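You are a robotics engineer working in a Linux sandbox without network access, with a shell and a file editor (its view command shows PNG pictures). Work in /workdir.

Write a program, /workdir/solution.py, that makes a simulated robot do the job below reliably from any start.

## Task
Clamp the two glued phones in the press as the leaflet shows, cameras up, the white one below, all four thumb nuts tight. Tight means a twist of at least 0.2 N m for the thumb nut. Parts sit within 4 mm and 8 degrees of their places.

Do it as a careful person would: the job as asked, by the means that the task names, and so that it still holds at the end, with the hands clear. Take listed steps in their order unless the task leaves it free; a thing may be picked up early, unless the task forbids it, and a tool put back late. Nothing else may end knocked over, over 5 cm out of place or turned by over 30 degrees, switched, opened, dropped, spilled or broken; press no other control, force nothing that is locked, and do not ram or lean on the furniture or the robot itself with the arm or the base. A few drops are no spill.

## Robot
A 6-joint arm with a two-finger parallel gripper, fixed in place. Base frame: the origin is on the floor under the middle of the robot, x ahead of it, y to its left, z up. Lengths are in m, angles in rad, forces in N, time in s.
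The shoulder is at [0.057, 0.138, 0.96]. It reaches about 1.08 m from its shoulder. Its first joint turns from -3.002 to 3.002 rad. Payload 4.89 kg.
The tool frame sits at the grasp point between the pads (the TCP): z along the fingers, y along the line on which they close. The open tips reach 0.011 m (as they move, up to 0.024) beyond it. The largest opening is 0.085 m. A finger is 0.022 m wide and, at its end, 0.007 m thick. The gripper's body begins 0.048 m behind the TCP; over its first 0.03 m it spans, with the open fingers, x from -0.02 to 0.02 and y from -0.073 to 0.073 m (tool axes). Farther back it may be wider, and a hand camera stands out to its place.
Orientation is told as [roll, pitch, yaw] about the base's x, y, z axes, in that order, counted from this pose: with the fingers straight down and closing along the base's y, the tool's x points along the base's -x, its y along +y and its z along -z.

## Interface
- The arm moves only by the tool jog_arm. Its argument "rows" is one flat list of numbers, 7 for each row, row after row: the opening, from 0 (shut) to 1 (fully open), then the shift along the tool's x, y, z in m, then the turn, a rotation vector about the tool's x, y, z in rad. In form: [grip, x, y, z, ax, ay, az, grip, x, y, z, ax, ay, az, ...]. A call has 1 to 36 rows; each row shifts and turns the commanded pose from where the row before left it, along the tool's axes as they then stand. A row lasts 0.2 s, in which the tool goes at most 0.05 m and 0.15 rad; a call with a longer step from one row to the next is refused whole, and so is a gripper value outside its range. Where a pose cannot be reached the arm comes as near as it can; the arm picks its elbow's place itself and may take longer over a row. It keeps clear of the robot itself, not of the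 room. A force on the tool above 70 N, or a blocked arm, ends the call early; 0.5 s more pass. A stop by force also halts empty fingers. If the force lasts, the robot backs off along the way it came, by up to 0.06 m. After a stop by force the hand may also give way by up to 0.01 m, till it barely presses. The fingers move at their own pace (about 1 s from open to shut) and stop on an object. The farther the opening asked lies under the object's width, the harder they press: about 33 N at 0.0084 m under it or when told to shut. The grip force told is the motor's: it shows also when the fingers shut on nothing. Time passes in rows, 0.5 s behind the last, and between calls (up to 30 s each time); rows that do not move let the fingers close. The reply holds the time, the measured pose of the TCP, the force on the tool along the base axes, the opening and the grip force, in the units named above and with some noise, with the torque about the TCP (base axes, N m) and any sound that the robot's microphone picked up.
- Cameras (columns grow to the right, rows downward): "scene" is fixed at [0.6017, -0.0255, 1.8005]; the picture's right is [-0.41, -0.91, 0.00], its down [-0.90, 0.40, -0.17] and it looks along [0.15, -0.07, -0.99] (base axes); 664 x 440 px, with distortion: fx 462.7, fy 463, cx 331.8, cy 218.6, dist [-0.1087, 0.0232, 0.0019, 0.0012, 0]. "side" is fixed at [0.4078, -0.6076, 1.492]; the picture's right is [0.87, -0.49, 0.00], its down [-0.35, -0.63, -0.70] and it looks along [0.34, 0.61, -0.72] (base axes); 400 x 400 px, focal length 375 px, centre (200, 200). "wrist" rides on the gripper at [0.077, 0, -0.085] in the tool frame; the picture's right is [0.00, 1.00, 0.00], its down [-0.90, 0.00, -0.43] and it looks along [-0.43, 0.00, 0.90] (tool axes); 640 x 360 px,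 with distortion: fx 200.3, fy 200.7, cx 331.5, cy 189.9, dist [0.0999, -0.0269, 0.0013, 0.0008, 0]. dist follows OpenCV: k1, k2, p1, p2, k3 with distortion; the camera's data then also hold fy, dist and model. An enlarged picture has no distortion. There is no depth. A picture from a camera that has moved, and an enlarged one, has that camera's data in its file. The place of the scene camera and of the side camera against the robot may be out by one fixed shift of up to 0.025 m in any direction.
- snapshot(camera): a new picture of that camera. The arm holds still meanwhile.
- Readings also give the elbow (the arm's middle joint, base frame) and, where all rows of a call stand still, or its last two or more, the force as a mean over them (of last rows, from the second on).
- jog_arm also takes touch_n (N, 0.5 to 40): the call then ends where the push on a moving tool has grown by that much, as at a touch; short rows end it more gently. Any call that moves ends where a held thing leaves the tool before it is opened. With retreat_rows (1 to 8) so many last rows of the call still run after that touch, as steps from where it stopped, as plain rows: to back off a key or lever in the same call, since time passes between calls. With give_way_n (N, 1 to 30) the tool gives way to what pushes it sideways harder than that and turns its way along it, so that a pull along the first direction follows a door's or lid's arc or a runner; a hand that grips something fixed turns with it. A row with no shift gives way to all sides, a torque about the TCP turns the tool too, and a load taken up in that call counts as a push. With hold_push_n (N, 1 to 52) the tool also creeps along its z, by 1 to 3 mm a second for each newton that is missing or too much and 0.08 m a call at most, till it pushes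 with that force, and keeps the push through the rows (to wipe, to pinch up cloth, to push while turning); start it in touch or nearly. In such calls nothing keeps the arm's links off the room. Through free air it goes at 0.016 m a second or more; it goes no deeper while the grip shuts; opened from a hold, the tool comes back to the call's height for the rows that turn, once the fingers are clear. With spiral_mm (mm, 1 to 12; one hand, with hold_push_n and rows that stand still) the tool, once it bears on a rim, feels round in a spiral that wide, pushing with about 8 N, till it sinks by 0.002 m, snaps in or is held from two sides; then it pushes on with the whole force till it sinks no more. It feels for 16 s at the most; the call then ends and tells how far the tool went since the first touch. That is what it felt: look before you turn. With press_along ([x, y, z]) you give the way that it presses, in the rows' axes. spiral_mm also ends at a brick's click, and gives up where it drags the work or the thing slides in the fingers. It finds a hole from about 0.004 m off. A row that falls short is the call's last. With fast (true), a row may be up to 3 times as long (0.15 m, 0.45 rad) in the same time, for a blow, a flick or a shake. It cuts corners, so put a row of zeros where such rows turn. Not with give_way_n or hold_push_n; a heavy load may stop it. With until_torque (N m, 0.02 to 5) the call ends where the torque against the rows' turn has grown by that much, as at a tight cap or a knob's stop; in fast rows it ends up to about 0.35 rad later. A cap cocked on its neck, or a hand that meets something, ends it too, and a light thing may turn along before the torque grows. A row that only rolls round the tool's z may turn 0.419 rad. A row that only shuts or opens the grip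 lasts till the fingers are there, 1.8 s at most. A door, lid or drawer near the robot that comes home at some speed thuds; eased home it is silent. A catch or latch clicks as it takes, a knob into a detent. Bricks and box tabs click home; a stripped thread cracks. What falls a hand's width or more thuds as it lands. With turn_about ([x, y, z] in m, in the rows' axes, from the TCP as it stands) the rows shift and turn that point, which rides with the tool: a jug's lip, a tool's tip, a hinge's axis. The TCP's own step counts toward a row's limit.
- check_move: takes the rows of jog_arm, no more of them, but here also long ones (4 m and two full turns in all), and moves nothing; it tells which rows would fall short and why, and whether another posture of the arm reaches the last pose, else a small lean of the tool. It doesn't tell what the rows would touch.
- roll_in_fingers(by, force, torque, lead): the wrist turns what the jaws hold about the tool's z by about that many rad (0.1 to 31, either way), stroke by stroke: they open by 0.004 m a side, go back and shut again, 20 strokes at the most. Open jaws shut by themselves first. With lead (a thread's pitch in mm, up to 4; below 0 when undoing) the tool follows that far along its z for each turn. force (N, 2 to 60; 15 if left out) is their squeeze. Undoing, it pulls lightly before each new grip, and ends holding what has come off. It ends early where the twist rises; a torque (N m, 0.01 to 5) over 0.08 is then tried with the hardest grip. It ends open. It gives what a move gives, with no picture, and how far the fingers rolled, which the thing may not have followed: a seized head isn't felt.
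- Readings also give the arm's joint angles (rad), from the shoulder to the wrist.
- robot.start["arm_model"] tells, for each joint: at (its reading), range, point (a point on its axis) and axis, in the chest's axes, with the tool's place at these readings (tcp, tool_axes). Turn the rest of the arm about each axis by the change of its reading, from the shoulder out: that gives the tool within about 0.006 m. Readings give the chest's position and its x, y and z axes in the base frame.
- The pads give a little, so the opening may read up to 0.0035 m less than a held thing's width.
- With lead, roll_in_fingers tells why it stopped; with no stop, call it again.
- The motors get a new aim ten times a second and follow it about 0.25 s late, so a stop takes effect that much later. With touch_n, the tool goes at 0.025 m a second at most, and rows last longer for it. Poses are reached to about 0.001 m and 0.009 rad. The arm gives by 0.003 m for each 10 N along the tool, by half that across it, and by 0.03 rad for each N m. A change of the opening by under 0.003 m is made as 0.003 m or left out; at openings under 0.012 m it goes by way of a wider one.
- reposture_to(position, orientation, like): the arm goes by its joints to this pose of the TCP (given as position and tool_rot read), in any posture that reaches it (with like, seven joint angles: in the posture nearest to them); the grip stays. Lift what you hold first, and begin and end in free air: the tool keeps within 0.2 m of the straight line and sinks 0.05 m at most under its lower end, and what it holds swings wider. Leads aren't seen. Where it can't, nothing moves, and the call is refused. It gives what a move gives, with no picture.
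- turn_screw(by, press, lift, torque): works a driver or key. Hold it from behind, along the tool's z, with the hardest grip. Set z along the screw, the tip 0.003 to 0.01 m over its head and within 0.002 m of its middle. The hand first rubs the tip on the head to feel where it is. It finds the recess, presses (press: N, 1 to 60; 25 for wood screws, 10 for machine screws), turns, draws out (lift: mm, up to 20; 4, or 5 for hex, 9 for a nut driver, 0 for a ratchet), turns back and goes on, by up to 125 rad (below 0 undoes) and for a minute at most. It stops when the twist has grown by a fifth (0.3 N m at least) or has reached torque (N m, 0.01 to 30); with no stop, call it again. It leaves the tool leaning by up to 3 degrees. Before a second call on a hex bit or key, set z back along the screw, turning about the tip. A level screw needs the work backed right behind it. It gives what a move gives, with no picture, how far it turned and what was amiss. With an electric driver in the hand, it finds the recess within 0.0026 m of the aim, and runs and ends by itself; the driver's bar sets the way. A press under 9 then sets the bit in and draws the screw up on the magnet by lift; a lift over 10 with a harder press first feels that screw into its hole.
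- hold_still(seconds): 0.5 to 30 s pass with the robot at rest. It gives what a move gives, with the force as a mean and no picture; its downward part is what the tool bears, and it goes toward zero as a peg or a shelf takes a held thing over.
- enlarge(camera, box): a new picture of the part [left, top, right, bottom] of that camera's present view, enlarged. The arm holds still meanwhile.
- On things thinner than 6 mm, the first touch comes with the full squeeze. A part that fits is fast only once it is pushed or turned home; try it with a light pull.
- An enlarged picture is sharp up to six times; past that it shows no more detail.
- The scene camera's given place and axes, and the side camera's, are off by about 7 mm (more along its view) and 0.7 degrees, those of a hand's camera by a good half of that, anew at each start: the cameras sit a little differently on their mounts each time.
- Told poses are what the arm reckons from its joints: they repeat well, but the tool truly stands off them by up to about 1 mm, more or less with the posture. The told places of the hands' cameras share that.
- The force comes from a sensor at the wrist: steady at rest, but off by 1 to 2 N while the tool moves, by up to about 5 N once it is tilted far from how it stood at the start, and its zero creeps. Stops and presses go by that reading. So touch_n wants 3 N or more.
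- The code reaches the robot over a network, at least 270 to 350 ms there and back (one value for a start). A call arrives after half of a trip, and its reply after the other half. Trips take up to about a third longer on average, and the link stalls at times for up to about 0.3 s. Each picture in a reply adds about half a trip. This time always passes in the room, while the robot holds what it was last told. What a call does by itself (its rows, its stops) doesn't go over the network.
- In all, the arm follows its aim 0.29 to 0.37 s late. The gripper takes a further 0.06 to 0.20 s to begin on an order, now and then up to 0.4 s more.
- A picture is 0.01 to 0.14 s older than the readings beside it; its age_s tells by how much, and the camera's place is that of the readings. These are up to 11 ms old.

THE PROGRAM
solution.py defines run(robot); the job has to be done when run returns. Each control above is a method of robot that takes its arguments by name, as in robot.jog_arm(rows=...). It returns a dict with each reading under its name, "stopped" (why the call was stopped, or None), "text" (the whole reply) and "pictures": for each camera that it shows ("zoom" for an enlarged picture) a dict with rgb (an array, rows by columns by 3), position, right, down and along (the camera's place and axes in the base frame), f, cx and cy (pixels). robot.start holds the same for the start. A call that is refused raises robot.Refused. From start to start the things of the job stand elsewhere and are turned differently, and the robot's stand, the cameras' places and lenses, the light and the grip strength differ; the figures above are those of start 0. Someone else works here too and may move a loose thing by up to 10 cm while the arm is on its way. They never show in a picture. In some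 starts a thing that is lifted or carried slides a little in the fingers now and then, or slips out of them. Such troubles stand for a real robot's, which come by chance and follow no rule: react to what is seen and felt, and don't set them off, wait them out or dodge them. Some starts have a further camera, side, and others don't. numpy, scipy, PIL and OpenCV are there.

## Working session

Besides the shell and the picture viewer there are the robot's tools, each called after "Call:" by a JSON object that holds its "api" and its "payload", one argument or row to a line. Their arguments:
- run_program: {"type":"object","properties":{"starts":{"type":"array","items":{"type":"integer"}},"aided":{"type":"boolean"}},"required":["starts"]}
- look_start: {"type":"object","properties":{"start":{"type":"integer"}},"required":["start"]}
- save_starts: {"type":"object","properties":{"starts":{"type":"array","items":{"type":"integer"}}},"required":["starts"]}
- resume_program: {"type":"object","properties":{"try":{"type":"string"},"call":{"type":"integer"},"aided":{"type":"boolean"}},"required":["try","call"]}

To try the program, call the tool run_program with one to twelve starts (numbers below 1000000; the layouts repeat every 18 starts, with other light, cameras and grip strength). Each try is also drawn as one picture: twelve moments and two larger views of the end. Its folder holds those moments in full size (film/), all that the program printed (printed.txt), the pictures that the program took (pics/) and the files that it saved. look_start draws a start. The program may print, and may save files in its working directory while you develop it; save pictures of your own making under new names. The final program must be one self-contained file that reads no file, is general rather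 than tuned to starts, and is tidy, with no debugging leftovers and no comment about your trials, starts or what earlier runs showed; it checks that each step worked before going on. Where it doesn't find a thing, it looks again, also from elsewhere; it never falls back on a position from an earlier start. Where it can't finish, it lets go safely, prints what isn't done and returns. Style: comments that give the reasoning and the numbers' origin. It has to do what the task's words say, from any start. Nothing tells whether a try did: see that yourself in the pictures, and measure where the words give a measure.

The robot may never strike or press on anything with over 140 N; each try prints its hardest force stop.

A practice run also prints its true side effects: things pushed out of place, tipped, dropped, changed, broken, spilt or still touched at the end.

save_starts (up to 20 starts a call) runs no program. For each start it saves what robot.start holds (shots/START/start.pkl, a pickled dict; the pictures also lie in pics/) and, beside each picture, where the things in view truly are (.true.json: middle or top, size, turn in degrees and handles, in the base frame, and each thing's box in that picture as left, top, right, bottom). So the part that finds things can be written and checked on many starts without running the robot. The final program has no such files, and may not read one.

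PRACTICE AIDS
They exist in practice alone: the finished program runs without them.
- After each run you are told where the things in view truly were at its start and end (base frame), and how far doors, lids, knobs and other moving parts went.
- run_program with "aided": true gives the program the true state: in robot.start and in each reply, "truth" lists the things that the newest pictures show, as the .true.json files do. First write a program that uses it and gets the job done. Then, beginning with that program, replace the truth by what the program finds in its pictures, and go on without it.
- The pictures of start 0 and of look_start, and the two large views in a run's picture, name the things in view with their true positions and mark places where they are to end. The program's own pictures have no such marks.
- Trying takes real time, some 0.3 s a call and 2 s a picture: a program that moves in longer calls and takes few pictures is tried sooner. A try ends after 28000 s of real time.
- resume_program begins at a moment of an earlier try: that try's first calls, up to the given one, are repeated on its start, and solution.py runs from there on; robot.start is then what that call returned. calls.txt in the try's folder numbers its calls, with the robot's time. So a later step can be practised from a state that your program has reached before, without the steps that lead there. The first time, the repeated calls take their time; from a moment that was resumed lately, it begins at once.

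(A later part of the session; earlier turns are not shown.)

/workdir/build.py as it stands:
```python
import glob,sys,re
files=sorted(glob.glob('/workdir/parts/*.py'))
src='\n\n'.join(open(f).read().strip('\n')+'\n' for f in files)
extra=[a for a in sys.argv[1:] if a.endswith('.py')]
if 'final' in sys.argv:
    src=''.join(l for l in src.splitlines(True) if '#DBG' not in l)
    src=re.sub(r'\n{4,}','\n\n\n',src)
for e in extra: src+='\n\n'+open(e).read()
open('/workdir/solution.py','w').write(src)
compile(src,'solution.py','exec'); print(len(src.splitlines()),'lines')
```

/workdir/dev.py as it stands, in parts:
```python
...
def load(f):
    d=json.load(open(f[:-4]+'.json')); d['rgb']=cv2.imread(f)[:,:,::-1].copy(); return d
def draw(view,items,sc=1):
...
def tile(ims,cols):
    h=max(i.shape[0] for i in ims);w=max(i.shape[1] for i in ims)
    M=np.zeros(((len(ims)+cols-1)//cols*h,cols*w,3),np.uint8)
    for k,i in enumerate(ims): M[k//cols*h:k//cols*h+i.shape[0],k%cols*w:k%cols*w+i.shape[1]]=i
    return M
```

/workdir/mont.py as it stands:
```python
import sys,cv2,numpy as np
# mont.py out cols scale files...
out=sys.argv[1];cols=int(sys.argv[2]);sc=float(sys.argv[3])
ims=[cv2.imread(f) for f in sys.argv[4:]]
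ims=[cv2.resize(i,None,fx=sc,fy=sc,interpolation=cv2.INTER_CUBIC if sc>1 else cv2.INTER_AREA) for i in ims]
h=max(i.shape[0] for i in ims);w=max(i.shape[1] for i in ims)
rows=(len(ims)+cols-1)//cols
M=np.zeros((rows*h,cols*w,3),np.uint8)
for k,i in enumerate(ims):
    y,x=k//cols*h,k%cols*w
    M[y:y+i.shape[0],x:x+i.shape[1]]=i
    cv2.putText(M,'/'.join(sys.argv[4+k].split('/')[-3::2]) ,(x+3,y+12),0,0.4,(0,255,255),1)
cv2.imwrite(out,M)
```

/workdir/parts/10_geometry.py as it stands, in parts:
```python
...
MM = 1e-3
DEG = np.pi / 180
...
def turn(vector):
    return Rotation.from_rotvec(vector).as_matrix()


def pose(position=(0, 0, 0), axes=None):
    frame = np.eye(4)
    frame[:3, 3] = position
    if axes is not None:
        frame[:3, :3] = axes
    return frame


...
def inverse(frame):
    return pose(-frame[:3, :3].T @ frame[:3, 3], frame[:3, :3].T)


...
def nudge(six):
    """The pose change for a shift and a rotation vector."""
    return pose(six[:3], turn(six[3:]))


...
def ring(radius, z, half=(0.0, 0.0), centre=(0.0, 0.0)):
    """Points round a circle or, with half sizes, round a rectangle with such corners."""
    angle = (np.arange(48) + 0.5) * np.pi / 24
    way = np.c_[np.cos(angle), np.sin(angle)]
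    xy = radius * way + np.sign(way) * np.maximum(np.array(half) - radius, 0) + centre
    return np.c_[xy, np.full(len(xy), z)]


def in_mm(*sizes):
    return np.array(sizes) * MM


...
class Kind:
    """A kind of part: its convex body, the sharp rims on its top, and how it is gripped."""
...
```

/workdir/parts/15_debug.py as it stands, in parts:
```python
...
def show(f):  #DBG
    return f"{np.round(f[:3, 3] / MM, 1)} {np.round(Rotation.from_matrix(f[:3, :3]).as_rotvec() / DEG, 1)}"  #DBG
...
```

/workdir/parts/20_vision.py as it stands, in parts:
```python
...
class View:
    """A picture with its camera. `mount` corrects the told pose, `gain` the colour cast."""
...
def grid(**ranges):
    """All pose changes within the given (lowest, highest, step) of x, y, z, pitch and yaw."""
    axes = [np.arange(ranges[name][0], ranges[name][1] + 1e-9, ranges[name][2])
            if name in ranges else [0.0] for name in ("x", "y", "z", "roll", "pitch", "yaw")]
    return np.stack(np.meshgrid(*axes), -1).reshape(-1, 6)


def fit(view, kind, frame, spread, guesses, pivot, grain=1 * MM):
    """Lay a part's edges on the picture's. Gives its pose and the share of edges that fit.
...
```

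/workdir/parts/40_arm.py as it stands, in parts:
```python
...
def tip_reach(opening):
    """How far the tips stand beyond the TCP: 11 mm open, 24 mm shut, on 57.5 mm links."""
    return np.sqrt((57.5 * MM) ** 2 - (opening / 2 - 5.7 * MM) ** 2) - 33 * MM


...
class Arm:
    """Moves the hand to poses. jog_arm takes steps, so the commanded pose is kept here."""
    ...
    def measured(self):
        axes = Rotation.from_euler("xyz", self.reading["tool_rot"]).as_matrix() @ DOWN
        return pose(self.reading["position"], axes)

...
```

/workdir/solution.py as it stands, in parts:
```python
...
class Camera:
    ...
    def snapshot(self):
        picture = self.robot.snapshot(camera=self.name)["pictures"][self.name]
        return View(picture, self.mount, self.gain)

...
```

```bash
cd /workdir && cat runs/010_start0/log.txt | cut -c1-220 | tail -n +1 | head -330 | sed -n '1,330p' | grep -v "pose of" | head -260
```

```text
   9.4 first sight 0.93
  14.5 calib 0.94 [ 1.1 -4.7 -0.5] [ 0.  0. -0.] s001
  18.5 calib 0.95 [-0.1 -0.8 -0.2] [0.  0.  0.1] s002
  21.0 calib 0.98 [ 0.1 -0.   0. ] [0. 0. 0.] s003
  25.0 calib 0.93 [ 4.4  0.7 -0.2] [ 0.  0. -0.] s004
  35.2 touch [0.842, -0.0262, 0.7718] [-0.18, 0.74, 0.61]
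  35.2 adjust median miss 0.05
  35.2 press [840.6 -29.5 729.6] [  0.    0.  -89.9] mount [-2.6 -0.5 -0.9] [ 0.2 -0.1  0.5] scene [15.8  9.4  7.3] [0.  0.  0.1]
  42.2 mat [[-291. -219.]
 [ 294.  138.]]
  42.2   stock silicone pad 0.89 [-178.  -47.] 0.0
  42.2   stock silicone pad 0.88 [-322.   53.] 0.0
  42.2   stock buffer sleeve 0.86 [-233.  238.] 0.0
  42.2   stock white phone 0.84 [  75. -152.] 1.6
  42.2   stock silicone pad 0.83 [-283. -153.] 0.0
  42.2   stock press plate 0.81 [230. 100.] 0.0
  42.2   stock buffer sleeve 0.81 [-128.   73.] 0.0
  42.2   stock green phone 0.73 [237. -93.] 1.2
  42.2   stock thumb nut 0.73 [ -30. -216.] 0.0
  42.2   stock buffer sleeve 0.7 [ 279. -217.] 0.0
  42.2   stock buffer sleeve 0.66 [ -38. -128.] 0.0
  42.2   stock thumb nut 0.66 [ -87. -197.] 0.0
  42.2   stock stop pin 0.63 [-185.  104.] 0.0
  42.2   stock stop pin 0.57 [-225.  104.] 0.0
  42.2   stock thumb nut 0.52 [ 8. 84.] 0.0
  42.2   stock thumb nut 0.49 [ 212. -179.] 0.0
  42.2 === mount stop pin real 58
  54.2 sight stop pin 0.65 [ 0.2 -1.3  0. ] [0. 0. 0.] s005
  56.6 sight stop pin 0.65 [-0.2  0.3 -0. ] [0. 0. 0.] s006
  62.0 gripped 0.0101 [ 1.  -0.5 59.6] [127.7 126.8  -0.3] [0.0, 0.0, 0.2]
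  66.3 held stop pin 0.62 [-0.8  0.4  0.7] [0.2 0.  0. ]
  66.3   steady 0.63 [-0.2  0.4  0. ] [ 0.1 -0.1 -0. ] s007
  69.1 settle [ 0.13  0.46 -1.01]
  71.8 settle [-0.4  -0.01 -0.2 ]
  74.5 settle [0.59 0.68 0.4 ]
  78.7 insert short -0.1 None [0.5, 0.3, 3.0] 0.0101
  82.2 === mount stop pin real 105
  84.8 sight stop pin 0.63 [ 0.2 -0.8 -0. ] [0. 0. 0.] s008
  87.2 sight stop pin 0.67 [-0.1  0.  -0. ] [0. 0. 0.] s009
  92.5 gripped 0.0101 [-0.3  0.7 59.7] [126.9 127.3  -0.6] [0.1, 0.4, 0.4]
  99.4 held stop pin 0.64 [-0.3  0.6  0.6] [-0.  -0.1 -0. ]
  99.4   steady 0.7 [0.1 0.7 0. ] [ 0.  -0.1 -0. ] s010
 102.2 settle [-0.81 -0.36  0.89]
 104.8 settle [ 0.69  0.14 -0.51]
 107.5 settle [-0.01 -0.09  0.39]
 109.5 insert short 0.1 None [-0.7, 1.0, 1.9] 0.0101
 113.0 === mount silicone pad real 151
 116.4 sight silicone pad 0.99 [0.1 0.  0. ] [ 0.   0.  -0.1] s011
 118.9 sight silicone pad 1.0 [-0.5  0.2  0.2] [0. 0. 0.] s012
 124.3 gripped 0.0483 [-1.1  0.4 29. ] [  -0.2 -179.8   -1.1] [0.9, -0.9, 7.3]
 124.3 LOST 0.0483 [0.6878, 0.2522, 0.7586] time_s: 124.3
position: [0.6878, 0.2522, 0.7586]
tool_rot: [0.012, -0.003, 1.503]
contact_force: [0.9, -0.9, 7.3]
mean force: [0.33, -0.23, 4.67]
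moment: [-0.14, 0.27, 0.01]
gripper_width: 0.0483
grip
 126.3 === mount silicone pad real 168
 133.6   stock silicone pad 0.87 [-322.   53.] 0.0
 133.6   stock buffer sleeve 0.86 [-233.  238.] 0.0
 133.6   stock silicone pad 0.85 [-178.  -47.] 0.0
 133.6   stock white phone 0.84 [  75. -152.] 1.6
 133.6   stock silicone pad 0.83 [-284. -157.] 0.0
 133.6   stock buffer sleeve 0.83 [-128.   73.] 0.0
 133.6   stock press plate 0.81 [230. 100.] 0.0
 133.6   stock green phone 0.73 [237. -93.] 1.2
 133.6   stock thumb nut 0.73 [ -30. -216.] 0.0
 133.6   stock buffer sleeve 0.69 [ 279. -217.] 0.0
 133.6   stock thumb nut 0.67 [ -87. -197.] 0.0
 133.6   stock buffer sleeve 0.66 [ -38. -128.] 0.0
 133.6   stock thumb nut 0.54 [ 8. 84.] 0.0
 133.6   stock thumb nut 0.5 [ 212. -179.] 0.0
 143.6 sight silicone pad 1.0 [-0.1 -0.   0.1] [ 0.   0.  -0.1] s013
 146.1 sight silicone pad 0.98 [0.2 0.1 0.2] [0.  0.  0.1] s014
 152.1 gripped 0.0548 [ 0.2 -0.7 23.7] [   0.  -179.9    0.2] [0.0, 0.4, 3.2]
 157.6 held silicone pad 0.67 [0.4 0.7 2.3] [-0.1 -2.4 -0.3]
 157.6   steady 0.63 [ 0.6 -0.6 -0. ] [-0.  -0.3 -0. ] s015
 160.1 settle [-0.47  1.11  1.43]
 162.8 settle [ 0.13 -0.49 -0.37]
 165.4 settle [ 0.03 -0.39  0.43]
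 173.1 insert short 0.4 stopped in row 21: the force on the tool changed by as much as was asked; the commanded pose now lies on the row's line, as far along as the tool got [0.1, 0.3, 0.4] 0.0548
 176.8 === mount white phone real 231
 179.1 sight white phone 0.53 [0.1 0.1 0.4] [0.  0.  0.1] s016
 181.6 sight white phone 0.3 [-0.2  0.1  0.5] [ 0.  0. -0.] s017
 181.6 === mount white phone real 235
 189.8   stock silicone pad 0.89 [-178.  -47.] 0.0
 189.8   stock silicone pad 0.88 [-322.   53.] 0.0
 189.8   stock buffer sleeve 0.86 [-233.  238.] 0.0
 189.8   stock white phone 0.84 [  75. -152.] 1.6
 189.8   stock buffer sleeve 0.82 [-128.   73.] 0.0
 189.8   stock press plate 0.81 [230. 100.] 0.0
 189.8   stock green phone 0.76 [237. -93.] 1.2
 189.8   stock thumb nut 0.73 [ -30. -216.] 0.0
 189.8   stock buffer sleeve 0.69 [ 279. -217.] 0.0
 189.8   stock thumb nut 0.68 [ -87. -197.] 0.0
 189.8   stock buffer sleeve 0.66 [ -38. -128.] 0.0
 189.8   stock thumb nut 0.53 [ 8. 84.] 0.0
 189.8   stock thumb nut 0.49 [ 212. -179.] 0.0
 199.2 sight white phone 0.57 [0.2 0.2 0.3] [0.  0.  0.1] s018
 201.8 sight white phone 0.69 [-0.2 -0.2  0.6] [ 0.  0. -0.] s019
 207.6 gripped 0.0567 [ 1.6 -1.4 22.3] [ -0.  180.    0.4] [0.6, 0.3, 0.6]
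 215.2 held white phone 0.9 [ 0.9  0.3 -1. ] [-0.1 -0.2 -0.2]
 215.2   steady 0.55 [ 0.8  0.6 -0.1] [-0.  -0.2 -0.2] s020
 217.8 settle [-1.05  2.41  0.64]
 220.4 settle [ 0.19 -0.48  0.02]
 223.1 settle [-0.31  0.02  0.12]
 230.4 insert short 0.9 stopped in row 19: the force on the tool changed by as much as was asked; the commanded pose now lies on the row's line, as far along as the tool got [0.9, 0.9, 0.4] 0.0567
 233.9 === mount silicone pad real 279
 236.4 sight silicone pad 1.0 [-0.5  0.7 -0.1] [0.  0.  0.1] s021
 239.0 sight silicone pad 0.93 [-0.7  0.4 -0.2] [ 0.   0.  -0.1] s022
 245.2 gripped 0.0548 [ 0.5 -0.7 22.5] [179.9  -0.5  -0.2] [0.1, 0.4, 1.6]
 249.8 held silicone pad 0.75 [-0.2  0.1  2.4] [ 0.  -2.3  0.3]
 249.8   steady 0.66 [ 0.2 -0.6 -0. ] [-0.  -0.2 -0.3] s023
 252.3 settle [ 0.73 -0.56  0.28]
 255.0 settle [-0.18  0.11 -0.02]
 259.5 insert short -0.0 stopped in row 16: the force on the tool changed by as much as was asked; the commanded pose now lies on the row's line, as far along as the tool got [0.1, 0.4, 0.4] 0.0548
 262.7 === mount green phone real 303
 265.6 sight green phone 0.72 [-1.8 -1.4 -0.1] [0.  0.  0.5] s024
 268.2 sight green phone 0.48 [ 0.2 -0.1  0.2] [0.  0.  0.1] s025
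 273.6 gripped 0.0571 [-0.3  0.  20.4] [ -0.  179.7   0.4] [0.4, 0.0, 0.7]
 278.5 held green phone 0.82 [-1.9  0.7 -0.2] [-0.   0.1 -0.1]
 278.5   steady 0.74 [-0.8  0.7 -0.1] [-0.  -0.2 -0.1] s026
 281.0 settle [ 0.06  0.62 -0.  ]
 283.6 settle [-0.12 -0.57  0.11]
 286.3 settle [ 0.58  0.33 -0.28]
 292.6 insert short 0.5 stopped in row 14: the force on the tool changed by as much as was asked; the commanded pose now lies on the row's line, as far along as the tool got [0.1, -0.1, -1.2] 0.0571
 296.1 === mount silicone pad real 330
 301.9 sight silicone pad 0.98 [ 0.6  0.8 -0.1] [0.  0.  0.2] s027
 308.7 sight silicone pad 0.97 [-0.4 -0.3 -0.1] [0.  0.  0.2] s028
 314.7 gripped 0.0548 [ 0.2 -0.6 22. ] [1.000e-01 1.799e+02 0.000e+00] [-0.8, -0.4, 1.2]
 320.8 held silicone pad 0.74 [0.3 0.1 2.4] [ 0.  -2.3  0.5]
 320.8   steady 0.64 [ 0.6 -0.6 -0. ] [-0.  -0.2 -0. ] s029
 323.2 settle [0.65 0.96 0.31]
 325.9 settle [-0.4  -0.46 -0.09]
 328.6 settle [-0.28 -0.17  0.32]
 334.9 insert short -0.4 stopped in row 12: the force on the tool changed by as much as was asked; the commanded pose now lies on the row's line, as far along as the tool got [0.7, 0.0, 0.4] 0.0548
 338.2 === mount press plate real 363
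 341.5 sight press plate 0.83 [ 0.5 -0.2  0.2] [ 0.   0.  -0.1] s030
 344.0 sight press plate 0.75 [0.2 0.2 0.3] [ 0.  0. -0.] s031
 349.4 gripped 0.0239 [ 0.7  0.8 34.8] [-167.6  -59.7    7.1] [0.0, 0.7, 2.0]
 354.1 held press plate 0.87 [ 0.1  0.5 -1.4] [ 0.2  0.  -0. ]
 354.1   steady 0.55 [ 0.2  0.6 -0. ] [-0.  -0.3 -0. ] s032
 356.7 settle [-0.38 -0.83 -0.71]
 359.4 settle [ 0.21  0.26 -0.41]
 362.1 settle [ 0.21  0.16 -0.11]
 365.2 insert short 1.3 stopped in row 10: the force on the tool changed by as much as was asked; the commanded pose now lies on the row's line, as far along as the tool got [0.2, 0.2, -1.6] 0.0239
 368.5 === mount buffer sleeve real 390
 371.9 sight buffer sleeve 1.0 [ 0.3 -0.  -0.1] [0. 0. 0.] s033
 374.4 sight buffer sleeve 0.99 [-0.2  0.1 -0.1] [0. 0. 0.] s034
 379.8 gripped 0.0176 [-0.2  0.9 27. ] [-127.3 -126.9   -0.3] [0.4, 0.0, 0.8]
 385.3 held buffer sleeve 0.92 [-0.4  0.3 -0.3] [ 0.  -0.5  0. ]
 385.3   steady 0.93 [-0.6  0.3 -0. ] [ 0. -0.  0.] s035
 387.8 settle [-0.46 -0.28  0.73]
 390.4 settle [-0.56  0.02 -0.58]
 393.1 settle [0.54 0.22 0.52]
 397.9 insert short 1.4 None [-0.4, 0.9, 5.6] 0.0176
 401.4 === mount buffer sleeve real 437
 404.5 sight buffer sleeve 1.0 [ 0.1 -0.3 -0.1] [0. 0. 0.] s036
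 407.5 sight buffer sleeve 1.0 [-0.3  0.4  0. ] [0. 0. 0.] s037
 413.1 gripped 0.0181 [-0.8 -1.2 25.9] [ -90.4 -155.4   -0.2] [0.4, 0.5, 0.3]
 417.0 held buffer sleeve 0.8 [-0.4  0.4 -0.3] [-0.  -0.6  0. ]
 417.0   steady 0.81 [-0.5  0.4 -0. ] [-0. -0. -0.] s038
 419.4 settle [ 0.52  0.89 -0.17]
 422.1 settle [-0.19 -0.3   0.02]
 424.8 settle [ 0.33  0.29 -0.36]
 429.6 insert short 1.3 None [-0.5, 0.7, 4.1] 0.0181
 433.2 === mount buffer sleeve real 478
 435.6 sight buffer sleeve 0.95 [ 0.1  0.2 -0.1] [0. 0. 0.] s039
 438.4 sight buffer sleeve 0.99 [-0.2  0.2 -0. ] [0. 0. 0.] s040
 444.4 gripped 0.0168 [ 0.   0.1 26.9] [ 46.4 173.8   0.3] [0.5, 0.8, 0.8]
 448.6 held buffer sleeve 0.94 [-0.1  0.4 -0.2] [-0.  -0.4 -0. ]
 448.6   steady 0.93 [-0.2  0.4 -0. ] [-0. -0.  0.] s041
 451.0 settle [ 0.04 -0.04 -0.69]
 453.5 insert short 1.1 None [0.2, 0.5, 6.2] 0.0168
 457.2 === mount buffer sleeve real 508
 459.7 sight buffer sleeve 0.88 [ 0.7  0.6 -0. ] [0. 0. 0.] s042
 464.2 sight buffer sleeve 0.93 [-0.7 -0.5  0.1] [0. 0. 0.] s043
 469.6 gripped 0.0181 [ 9.7 -0.2 28.2] [  -0.2 -145.1   -0.4] [0.4, -0.6, 1.4]
 475.1 held buffer sleeve 0.91 [ 0.3  0.4 -0.3] [-0.  -0.4  0. ]
 475.1   steady 0.91 [ 0.1  0.4 -0. ] [-0.  -0.1  0. ] s044
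 477.6 settle [ 0.15  0.79 -0.26]
 480.2 settle [-0.35 -0.21 -0.26]
 482.9 settle [-0.18 -0.5   0.12]
 487.7 insert short 1.1 None [-0.5, -0.7, 6.2] 0.0181
 491.2 === mount thumb nut real 547
 494.2 sight thumb nut 0.78 [ 0.4 -0.4 -0. ] [0. 0. 0.] s045
 497.1 sight thumb nut 0.83 [-0.3 -0.1 -0. ] [0. 0. 0.] s046
 502.5 gripped 0.0265 [-0.2 -1.4 27.4] [ -31.  -177.1   -0.3] [0.8, 0.4, 0.3]
 510.2 held thumb nut 0.86 [-0.7  0.3  0.3] [ 0.  -0.2 -0. ]
 510.2   steady 0.85 [-0.4  0.4 -0. ] [ 0.  0. -0.] s047
 512.7 settle [0.87 1.31 0.32]
 515.4 settle [-0.03 -0.72 -0.28]
 518.0 settle [-0.53  0.48  0.32]
 522.4 nut sunk 2.4 stopped in row 6: the force on the tool changed by as much as was asked; the commanded pose now lies on the row's line, as far along as the tool got [0.6, 0.2, 0.4]
 526.8 stroke 0 short 7.0 [ 0.4 -0.4] [0.1, 0.2, -0.2] [-0.05, 0.04, 0.04] 0.0252  j6 2.90
 538.5 stroke 1 short 5.4 [-0.4 -0.3] [-1.2, -1.9, 0.2] [-0.07, 0.03, 0.03] 0.0269  j6 2.90
 549.0 stroke 2 short 4.4 [-0.7 -0.3] [-0.7, -2.1, 2.9] [0.08, 0.21, 0.03] 0.0265  j6 2.90
 560.5 stroke 3 short 2.4 [-0.6 -0.3] [-0.9, -2.1, 0.4] [-0.07, 0.08, 0.02] 0.0252  j6 2.91
 570.9 stroke 4 short 1.1 [-0.5 -0.3] [-1.2, -2.1, 0.3] [-0.03, 0.05, 0.02] 0.0269  j6 2.90
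 582.1 stroke 5 short -0.5 [-0.4 -0.2] [-0.5, -2.3, -0.2] [-0.02, 0.06, 0.03] 0.0256  j6 2.90
 592.5 stroke 6 short -1.1 [ 1.2 -0.6] [1.4, 1.2, 0.1] [-0.12, 0.17, -0.08] 0.0248 stopped in row 9: the torque grew by the amount as j6 0.01
 595.6 === mount thumb nut real 758
 598.9 sight thumb nut 0.8 [ 0.6 -0.4 -0. ] [0. 0. 0.] s048
 601.9 sight thumb nut 0.85 [-0.4  0.1 -0.1] [0. 0. 0.] s049
 607.3 gripped 0.0269 [-0.3  1.7 26.3] [ 15.2 179.3  -0.4] [0.1, 0.9, 0.8]
 614.8 held thumb nut 0.88 [-0.4  0.4  0.7] [0.  0.4 0. ]
 614.8   steady 0.85 [0.2 0.4 0. ] [0.  0.1 0. ] s050
 617.3 settle [-1.7  -0.35 -0.32]
 620.0 settle [ 0.67 -0.48 -0.42]
 622.6 settle [0.1  0.03 0.48]
 624.8 nut sunk 2.4 stopped in row 6: the force on the tool changed by as much as was asked; the commanded pose now lies on the row's line, as far along as the tool got [1.1, -0.2, 1.1]
 628.5 stroke 0 short 6.5 [-0.1 -0.1] [-0.9, -2.8, 0.3] [-0.24, 0.12, 0.02] 0.0269  j6 2.91
 640.0 stroke 1 short 5.3 [-0.4 -0.1] [-2.1, -2.1, 0.9] [-0.16, 0.04, 0.02] 0.0252  j6 2.90
 650.2 stroke 2 short 3.9 [-0.5 -0.1] [-2.1, -4.8, 0.1] [-0.04, 0.18, 0.03] 0.0265  j6 2.90
 661.5 stroke 3 short 2.8 [-0.4  0. ] [-1.1, -3.0, 0.2] [0.04, 0.13, 0.02] 0.0265  j6 2.90
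 673.7 stroke 4 short 1.1 [-0.4 -0.2] [-0.5, -2.4, 0.4] [-0.14, 0.17, 0.03] 0.0248  j6 2.90
 685.4 stroke 5 short -0.1 [0.1 0. ] [1.3, -3.9, 1.5] [-0.02, 0.06, 0.06] 0.0265  j6 2.90
 694.5 stroke 6 short -0.5 [-0.7  1. ] [-0.5, 0.8, 0.6] [-0.1, 0.11, 0.03] 0.0256 stopped in row 3: the torque grew by the amount as j6 -2.14
 697.6 === mount thumb nut real 972
 700.8 sight thumb nut 0.81 [ 0.4 -0.8 -0. ] [0. 0. 0.] s051
 703.4 sight thumb nut 0.8 [ 0.1  0.1 -0.1] [0. 0. 0.] s052
 709.0 gripped 0.0265 [-0.4  0.6 27.8] [-127.   127.4   -0.2] [0.9, 0.9, -0.3]
 714.3 held thumb nut 0.91 [-0.3  0.3  0.6] [-0.   0.2  0. ]
 714.3   steady 0.89 [0.2 0.3 0. ] [-0.   0.1  0. ] s053
 716.7 settle [ 0.52  0.19 -0.02]
 719.4 settle [ 0.12 -0.71  0.48]
 722.1 settle [-0.48  0.39 -1.02]
 726.5 nut sunk 2.1 stopped in row 6: the force on the tool changed by as much as was asked; the commanded pose now lies on the row's line, as far along as the tool got [0.7, 0.6, 0.3]
 731.9 stroke 0 short 7.6 [-0.5 -0.2] [-4.2, -0.1, 0.9] [-0.01, 0.17, 0.04] 0.0248  j6 2.90
 743.7 stroke 1 short 6.3 [ 0.1 -0.1] [1.0, 0.5, 3.1] [-0.06, 0.11, 0.03] 0.0269  j6 2.90
 753.9 stroke 2 short 4.5 [ 0.2 -0.1] [0.9, 0.2, 0.5] [-0.09, 0.11, 0.03] 0.026  j6 2.90
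 764.4 stroke 3 short 3.1 [-0.4  0. ] [-1.4, -1.7, 0.3] [0.02, 0.13, 0.02] 0.0248  j6 2.90
 774.6 stroke 4 short 1.9 [0.1 0.1] [0.6, 0.4, 2.8] [-0.04, 0.1, 0.02] 0.0269  j6 2.89
 785.0 stroke 5 short -0.1 [0.5 0.1] [0.9, 0.1, 0.7] [-0.18, 0.12, 0.0] 0.026  j6 2.89
 795.9 stroke 6 short -1.5 [-0.2 -0.1] [1.8, 1.3, 0.1] [-0.19, 0.2, -0.09] 0.0252 stopped in row 10: the torque grew by the amount a j6 0.42
 798.9 === mount thumb nut real 1124
 801.7 sight thumb nut 0.72 [-0.1 -0.2 -0. ] [0. 0. 0.] s054
 804.5 sight thumb nut 0.72 [-0.2 -0.3 -0.1] [0. 0. 0.] s055
 809.9 gripped 0.0269 [ 0.7 -0.7 27.4] [   0.3 -179.9    0.2] [0.3, 0.7, 0.9]
 816.6 held thumb nut 0.89 [-0.3  0.4  0.3] [0.  0.6 0. ]
 816.6   steady 0.87 [-0.1  0.4  0. ] [ 0.   0.1 -0. ] s056
 819.1 settle [ 0.75 -0.54 -0.41]
 821.7 settle [0.33 0.68 0.48]
 824.4 settle [ 0.02 -0.49 -0.01]
 828.8 nut sunk 2.0 stopped in row 6: the force on the tool changed by as much as was asked; the commanded pose now lies on the row's line, as far along as the tool got [0.7, 0.3, 1.1]
 833.3 stroke 0 short 7.3 [-0.9 -0.1] [0.3, -2.3, 0.7] [0.0, 0.19, 0.02] 0.0269  j6 2.90
 844.9 stroke 1 short 6.3 [0.2 0.1] [0.7, 0.2, 2.9] [-0.1, 0.11, 0.02] 0.0248  j6 2.90
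 855.3 stroke 2 short 4.3 [ 0.5 -0.2] [1.5, -0.5, -0.1] [0.04, 0.12, 0.01] 0.0269  j6 2.90
 865.7 stroke 3 short 3.1 [ 0.4 -0.2] [0.5, 0.1, 1.5] [-0.11, 0.04, 0.02] 0.0265  j6 2.90
 876.9 stroke 4 short 1.2 [-0.1  0. ] [0.2, 0.4, 0.4] [0.04, 0.02, 0.0] 0.0252  j6 2.90
 887.3 stroke 5 short -0.1 [ 0.2 -0.1] [1.0, -0.3, 1.0] [-0.05, 0.11, 0.0] 0.0269  j6 2.90
 896.0 stroke 6 short -1.1 [-0.  -0.2] [1.2, -0.2, 0.0] [-0.07, 0.08, -0.11] 0.0252 stopped in row 7: the torque grew by the amount as j6 -0.64
 922.0 tighten 1.763 3 the twist at the wrist rose to the torque asked for [0.8742, -0.0771, 0.8376] 0.0389
 934.7 tighten 0.0 2 the twist at the wrist rose to the torque asked for [0.8742, -0.0771, 0.8377] 0.038
 967.2 tighten 2.007 3 None [0.8068, 0.0185, 0.8379] 0.038
 981.2 tighten 0.314 2 the twist at the wrist rose to the torque asked for [0.8071, 0.0187, 0.8378] 0.0399
 994.4 tighten 0.0 2 the twist at the wrist rose to the torque asked for [0.8071, 0.0188, 0.8378] 0.038
1024.3 tighten 2.007 2 None [0.8736, 0.0185, 0.8389] 0.0399
```

```bash
cd /workdir && ls runs/010_start0 | head -30; ls runs; nproc; free -g
```

```text
calls.txt
film
film.png
log.txt
pics
printed.txt
s001_base.jpg
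s002_base.jpg
s003_base.jpg
s004_base.jpg
s005_see_stop_pin.jpg
s006_see_stop_pin.jpg
s007_held_stop_pin.jpg
s008_see_stop_pin.jpg
s009_see_stop_pin.jpg
s010_held_stop_pin.jpg
s011_see_silicone_pad.jpg
s012_see_silicone_pad.jpg
s013_see_silicone_pad.jpg
s014_see_silicone_pad.jpg
s015_held_silicone_pad.jpg
s016_see_white_phone.jpg
s017_see_white_phone.jpg
s018_see_white_phone.jpg
s019_see_white_phone.jpg
s020_held_white_phone.jpg
s021_see_silicone_pad.jpg
s022_see_silicone_pad.jpg
s023_held_silicone_pad.jpg
s024_see_green_phone.jpg
002_start0
003_start0
004_start0
005_start0
006_start0
007_start0
008_start0
009_start1
009_start2
009_start3
009_start4
009_start5
009_start6
010_start0
010_start1
2
               total        used        free      shared  buff/cache   available
Mem:               3           0           3           0           0           3
Swap:              0           0           0
```

```bash
cd /workdir && sed -n 1,5p runs/010_start0/calls.txt | cut -c1-300; grep -n "" runs/010_start0/calls.txt | awk -F'[: ]+' '{print}' | sed -n 62,85p | cut -c1-260; tail -12 runs/010_start0/log.txt
```

```text
1 4.0 s jog_arm
2 4.4 s snapshot
3 9.4 s jog_arm
4 9.7 s snapshot
5 10.2 s enlarge
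62:62 111.0 s jog_arm
63:63 113.0 s jog_arm
64:64 116.4 s jog_arm
65:65 116.7 s enlarge
66:66 118.9 s jog_arm
67:67 119.2 s enlarge
68:68 120.8 s jog_arm
69:69 122.7 s jog_arm
70:70 124.3 s jog_arm
71:71 126.3 s jog_arm
72:72 128.5 s jog_arm
73:73 133.6 s jog_arm
74:74 133.9 s enlarge
75:75 134.4 s enlarge
76:76 134.9 s enlarge
77:77 135.5 s enlarge
78:78 143.6 s jog_arm
79:79 143.9 s enlarge
80:80 146.1 s jog_arm
81:81 146.4 s enlarge
82:82 148.0 s jog_arm
83:83 149.9 s jog_arm
84:84 152.1 s jog_arm
85:85 154.4 s jog_arm
 934.7 tighten 0.0 2 the twist at the wrist rose to the torque asked for [0.8742, -0.0771, 0.8377] 0.038
 936.2   pose of 594 cost 4.6 gap 4.0 beyond -93 yaw/lean -110.0 [0. 0. 0.] spare 0.171 j6 1.76
 967.2 tighten 2.007 3 None [0.8068, 0.0185, 0.8379] 0.038
 981.2 tighten 0.314 2 the twist at the wrist rose to the torque asked for [0.8071, 0.0187, 0.8378] 0.0399
 994.4 tighten 0.0 2 the twist at the wrist rose to the torque asked for [0.8071, 0.0188, 0.8378] 0.038
 995.9   pose of 519 cost 4.6 gap 4.0 beyond -17 yaw/lean -140.0 [0. 0. 0.] spare 0.104 j6 2.30
1024.3 tighten 2.007 2 None [0.8736, 0.0185, 0.8389] 0.0399
1048.0 tighten 1.047 3 the twist at the wrist rose to the torque asked for [0.8737, 0.0186, 0.8375] 0.038
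1061.0 tighten 0.0 2 the twist at the wrist rose to the torque asked for [0.8737, 0.0186, 0.8375] 0.038
1062.5   pose of 596 cost 4.6 gap 4.0 beyond -99 yaw/lean -90.0 [0. 0. 0.] spare 0.167 j6 1.29
1093.6 tighten 1.326 3 the twist at the wrist rose to the torque asked for [0.8068, -0.0776, 0.8378] 0.0407
1106.5 tighten 0.0 2 the twist at the wrist rose to the torque asked for [0.8068, -0.0776, 0.8378] 0.0389
```

```bash
cd /workdir && python3 mont.py /tmp/m.png 3 0.8 runs/010_start0/s011*.jpg runs/010_start0/s012*.jpg runs/010_start0/s013*.jpg runs/010_start0/s016*.jpg runs/010_start0/s017*.jpg runs/010_start0/s019*.jpg runs/010_start0/s025*.jpg runs/010_start0/s015*.jpg runs/010_start0/s020*.jpg
```

```text
(no output)
```

View /tmp/m.png

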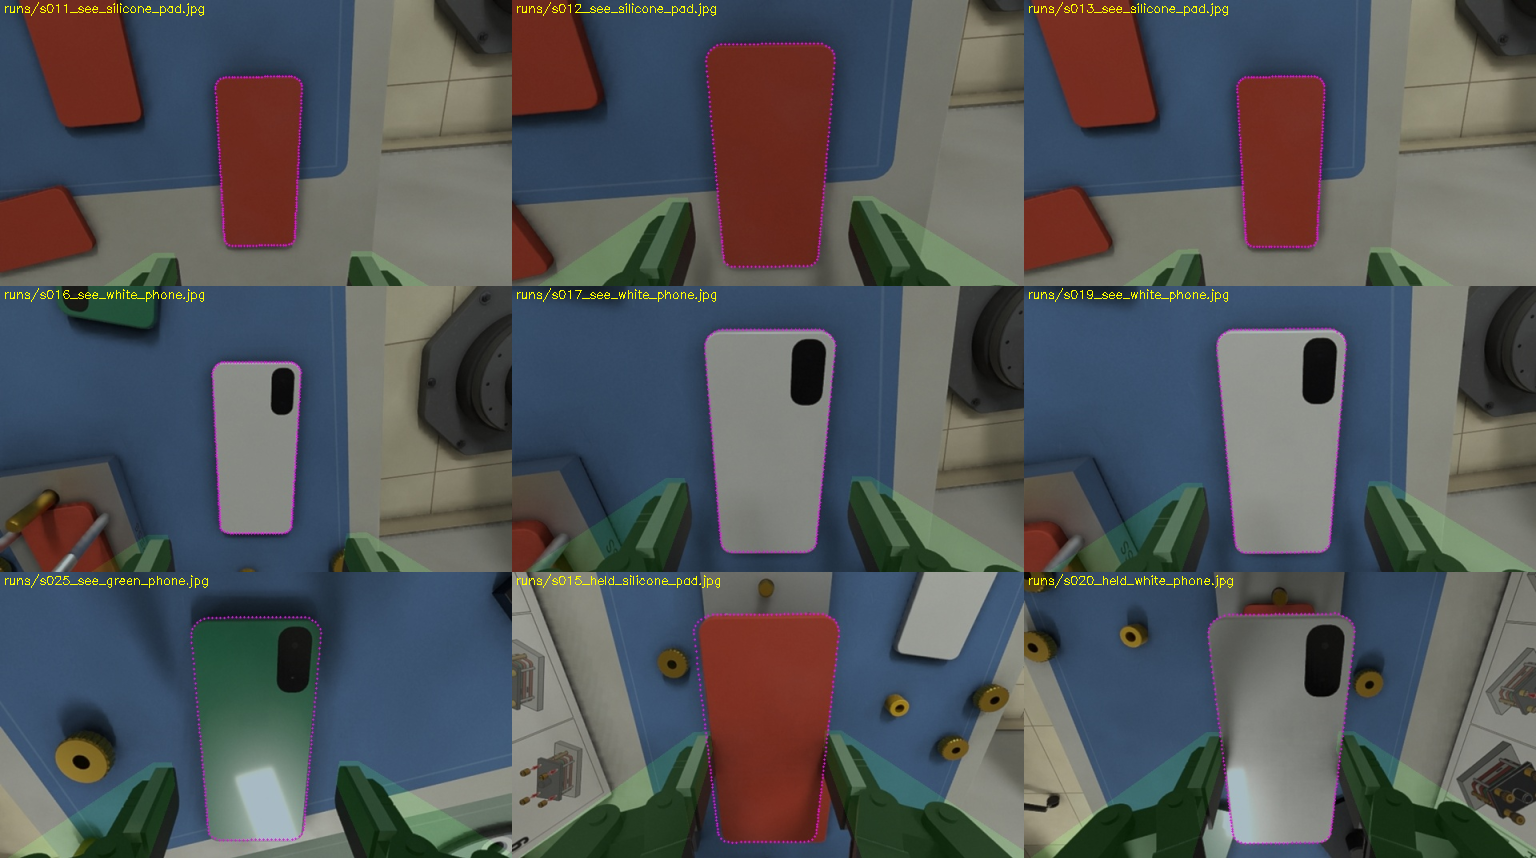

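```bash
cd /workdir && cat runs/010_start0/printed.txt | head -30; ls runs/010_start0/film runs/010_start0/pics | head -40
```

```text
done real 1670
runs/010_start0/film:
00_0s.png
01_34s.png
02_79s.png
03_116s.png
04_173s.png
05_248s.png
06_385s.png
07_534s.png
08_705s.png
09_827s.png
10_981s.png
11_1113s.png

runs/010_start0/pics:
000_scene.json
000_scene.png
000_side.json
000_side.png
000_wrist.json
000_wrist.png
002_scene.json
002_scene.png
005_wrist.json
005_wrist.png
006_zoom.json
006_zoom.png
009_zoom.json
009_zoom.png
011_zoom.json
011_zoom.png
014_zoom.json
014_zoom.png
016_zoom.json
016_zoom.png
027_zoom.json
027_zoom.png
028_zoom.json
028_zoom.png
029_zoom.json
```

```bash
cd /workdir && cp solution.py solution_010.py && cat > x1.py <<'EOF'
def run(robot):
    print(robot.start["text"][:700])
    print(list(robot.start.keys()), list(robot.start["pictures"].keys()))
    p = robot.snapshot(camera="wrist")
    r = robot.jog_arm(rows=[0.046/0.085,0,0,0,0,0,0])
    print(r["text"][:900])
    p = robot.snapshot(camera="wrist")
    p = robot.snapshot(camera="side")
EOF
python3 build.py x1.py
```

```text
1395 lines
```

Call:
{"api": "resume_program", "payload": {
  "try": "010_start0",
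  "call": 69
}}

```text
start 0: the program ran to its end; ended at 127 s after 4 calls; force stops 0; side effects: wg pad0 is still touched; picture: runs/011_start0/film.png
truly, at the start (base frame, m): silicone pad middle [0.687, 0.254, 0.734], turned 86.0 degrees; glued phone middle [0.688, -0.105, 0.735], turned 82.0 degrees; silicone pad middle [0.792, 0.148, 0.734], turned -90.0 degrees; glued phone middle [0.746, -0.265, 0.735], turned -107.0 degrees; silicone pad middle [0.893, 0.294, 0.734], turned 10.0 degrees; press plate middle [0.94, -0.259, 0.746], turned -59.0 degrees; stop pin middle [0.945, 0.195, 0.761], turned -90.0 degrees; stop pin middle [0.945, 0.155, 0.761], turned -90.0 degrees; buffer sleeve middle [1.078, 0.204, 0.737], turned 178.0 degrees; buffer sleeve middle [0.623, -0.308, 0.737], turned -13.0 degrees; buffer sleeve middle [0.913, 0.099, 0.737], turned -9.0 degrees; buffer sleeve middle [0.712, 0.008, 0.737], turned -59.0 degrees; thumb nut middle [0.643, 0.057, 0.737], turned -98.0 degrees; thumb nut middle [0.625, 0.0, 0.737], turned 107.0 degrees; thumb nut middle [0.925, -0.037, 0.737], turned 130.0 degrees; thumb nut middle [0.661, -0.242, 0.737], turned -171.0 degrees
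truly, at the end (base frame, m): silicone pad middle [0.687, 0.254, 0.734], turned 86.0 degrees; glued phone middle [0.688, -0.105, 0.735], turned 82.0 degrees; silicone pad middle [0.792, 0.148, 0.734], turned -90.0 degrees; glued phone middle [0.746, -0.265, 0.735], turned -107.0 degrees; silicone pad middle [0.893, 0.294, 0.734], turned 10.0 degrees; press plate middle [0.94, -0.259, 0.746], turned -59.0 degrees; stop pin middle [0.84, -0.1, 0.763], turned -90.0 degrees; stop pin middle [0.84, 0.04, 0.763], turned -90.0 degrees; buffer sleeve middle [1.078, 0.204, 0.737], turned 178.0 degrees; buffer sleeve middle [0.623, -0.308, 0.737], turned -13.0 degrees; buffer sleeve middle [0.913, 0.099, 0.737], turned -9.0 degrees; buffer sleeve middle [0.712, 0.008, 0.737], turned -59.0 degrees; thumb nut middle [0.643, 0.057, 0.737], turned -98.0 degrees; thumb nut middle [0.625, 0.0, 0.737], turned 107.0 degrees; thumb nut middle [0.925, -0.037, 0.737], turned 130.0 degrees; thumb nut middle [0.661, -0.242, 0.737], turned -171.0 degrees
time_s: 122.7
position: [0.6869, 0.2525, 0.7554]
tool_rot: [0.009, -0.005, 1.504]
contact_force: [-0.3, 0.3, 0.0]
moment: [-0.03, -0.06, 0.01]
gripper_width: 0.0645
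gripper_force: 0.0
joint angles: [0.18, 0.738, 0.0, 1.616, 2.346, 1.562, -1.323]
elbow: [0.3399, 0.0579, 1.2748]
joints allow a turn about the tool's z of: [4.363, -1.745]
chest position: [-0.0, 0.0001, 0.9599]
chest axes: [[1.0, 0.0, 0.0], [0.0, 1.0, 0.0], [0.0, 0.0, 1.0]]
['stopped', 'text', 'time_s', 'position', 'tool_rot', 'contact_force', 'moment', 'gripper_width', 'gripper_force', 'joint angles', 'elbow', "joints allow a turn about the tool's z of", 'chest position', 'chest axes', 'pictures', 'arm_model'] []
time_s: 125.4
position: [0.6871, 0.2524, 0.7551]
tool_rot: [0.009, -0.005, 1.503]
contact_force: [0.6, 0.4, 0.3]
mean force: [0.25, 0.34, 0.49]
moment: [-0.07, 0.05, 0.01]
gripper_width: 0.0548
gripper_force: 31.8
joint angles: [0.18, 0.738, 0.0, 1.616, 2.347, 1.562, -1.323]
elbow: [0.3398, 0.058, 1.2739]
joints allow a turn about the tool's z of: [4.363, -1.745]
chest position: [-0.0, 0.0001, 0.9599]
chest axes: [[1.0, 0.0, 0.0], [0.0, 1.0, 0.0], [0.0, 0.0, 1.0]]
```

```bash
cd /workdir && cat dev.py; grep -n enlarge runs/010_start0/calls.txt | sed -n 14,40p | tr '\n' ';'; ls runs/010_start0/pics | grep png | sed -n 18,40p | tr '\n' ' '; cat runs/010_start0/pics/088_zoom.json | head -40
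```

```text
import glob,json,cv2,numpy as np
src=''.join(open(f).read() for f in sorted(glob.glob('/workdir/parts/*.py')))
exec(compile(src,'solution','exec'))
def load(f):
    d=json.load(open(f[:-4]+'.json')); d['rgb']=cv2.imread(f)[:,:,::-1].copy(); return d
def draw(view,items,sc=1):
    im=cv2.resize(view.rgb[:,:,::-1].astype(np.uint8),None,fx=sc,fy=sc,interpolation=cv2.INTER_CUBIC)
    c=cv2.resize(view.clear,None,fx=sc,fy=sc,interpolation=cv2.INTER_NEAREST)
    im[c==0,1]=np.minimum(im[c==0,1].astype(int)+40,255)
    for kind,fr,txt in items:
        P,N=contour(view,kind,fr);uv=(view.project(apply(fr,P))+.5)*sc-.5
        for u in uv: cv2.circle(im,(int(round(u[0])),int(round(u[1]))),1 if sc>1 else 0,(255,0,255),-1)
        if txt: cv2.putText(im,txt,tuple(int(a) for a in np.clip(uv.mean(0),10,2000)),0,.45,(0,255,255),1)
    return im
def tile(ims,cols):
    h=max(i.shape[0] for i in ims);w=max(i.shape[1] for i in ims)
    M=np.zeros(((len(ims)+cols-1)//cols*h,cols*w,3),np.uint8)
    for k,i in enumerate(ims): M[k//cols*h:k//cols*h+i.shape[0],k%cols*w:k%cols*w+i.shape[1]]=i
    return M
48:48 87.5 s enlarge;55:55 99.7 s enlarge;65:65 116.7 s enlarge;67:67 119.2 s enlarge;74:74 133.9 s enlarge;75:75 134.4 s enlarge;76:76 134.9 s enlarge;77:77 135.5 s enlarge;79:79 143.9 s enlarge;81:81 146.4 s enlarge;87:87 157.9 s enlarge;99:99 179.4 s enlarge;101:101 181.9 s enlarge;105:105 190.1 s enlarge;106:106 190.6 s enlarge;107:107 191.2 s enlarge;108:108 191.7 s enlarge;110:110 199.5 s enlarge;112:112 202.1 s enlarge;118:118 215.6 s enlarge;130:130 236.7 s enlarge;132:132 239.3 s enlarge;138:138 250.2 s enlarge;146:146 266.0 s enlarge;148:148 268.5 s enlarge;154:154 278.8 s enlarge;166:166 302.2 s enlarge;058_zoom.png 060_zoom.png 069_zoom.png 082_zoom.png 084_zoom.png 093_zoom.png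 094_zoom.png 095_zoom.png 096_zoom.png 099_zoom.png 101_zoom.png 108_zoom.png 122_zoom.png 124_zoom.png 129_zoom.png 130_zoom.png 131_zoom.png 132_zoom.png 135_zoom.png 137_zoom.png 144_zoom.png 158_zoom.png 160_zoom.png cat: runs/010_start0/pics/088_zoom.json: No such file or directory
```

```bash
cd /workdir && cat > t12.py <<'EOF'
exec(open('dev.py').read())
import pickle
st=pickle.load(open('shots/0/start.pkl','rb'))
class R: start=st
arm=Arm(R); cih=inverse(arm.measured())@View(st['pictures']['wrist'],np.eye(4)).told
mount=nudge(np.r_[np.array([-2.6,-.5,-.9])*MM,np.array([.2,-.1,.5])*DEG])
ims=[]
for n in (108,):
  v=View(load(f'runs/010_start0/pics/{n:03d}_zoom.png'),mount)
  hand=v.told@inverse(cih)
  print(show(hand))
  exp=hand@pose((0.0002,0,0.0237),turn([0,np.pi,0]))
  pivot=hand@pose((0,0,tip_reach(.055)-.005))
  for hw in (28.5,28,27.5,27,26.5):
    for hl in (64,65):
      body=[ring(7*MM-i,z,in_mm(hl,hw)-i) for z,i in ((0,MM),(MM,0),(7*MM,0),(8*MM,MM))]
      K=Kind('p','red',in_mm(128,57,8),body)
      fr,sh=fit(v,K,exp,[.02,MM,4*MM,.01,.2,.05],grid(x=(-.02,.02,MM),z=(-.003,.009,.0015),pitch=(-.48,.48,.04)),pivot)
      print(hw,hl,round(sh,2),show(inverse(pivot)@fr@inverse(exp)@pivot))
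      if hl==64 and hw in (28.5,27.5): ims.append(draw(v,[(K,fr,'')],2)[:,350:950])
ims.append(cv2.resize(v.rgb[:,:,::-1].astype(np.uint8),None,fx=2,fy=2)[:,350:950])
cv2.imwrite('/tmp/m.png',tile(ims,3))
EOF
python3 t12.py
```

```text
[840.  -28.5 879.6] [-127.   126.9   -0.4]
28.5 64 0.7 [0.4 0.8 2.3] [-0.1 -2.3 -0.5]
28.5 65 0.75 [-0.8  0.7  2.9] [-0.1 -1.4 -0.3]
28 64 0.75 [0.5 0.6 1.2] [-0.1 -1.3 -0.3]
28 65 0.88 [-0.6  0.4  1.8] [-0.1 -0.4 -0. ]
27.5 64 0.89 [ 0.6  0.4 -0. ] [-0.1 -0.3 -0. ]
27.5 65 0.92 [-0.4  0.4  0.4] [-0.1  0.5 -0.1]
27 64 0.92 [ 0.8  0.4 -1.3] [-0.1  0.6 -0.1]
27 65 0.74 [-0.3  0.4 -0.7] [-0.1  1.4 -0.1]
26.5 64 0.74 [ 1.   0.3 -2.5] [-0.   1.6 -0.1]
26.5 65 0.72 [-0.1  0.  -1.9] [0.  2.4 0.4]
```

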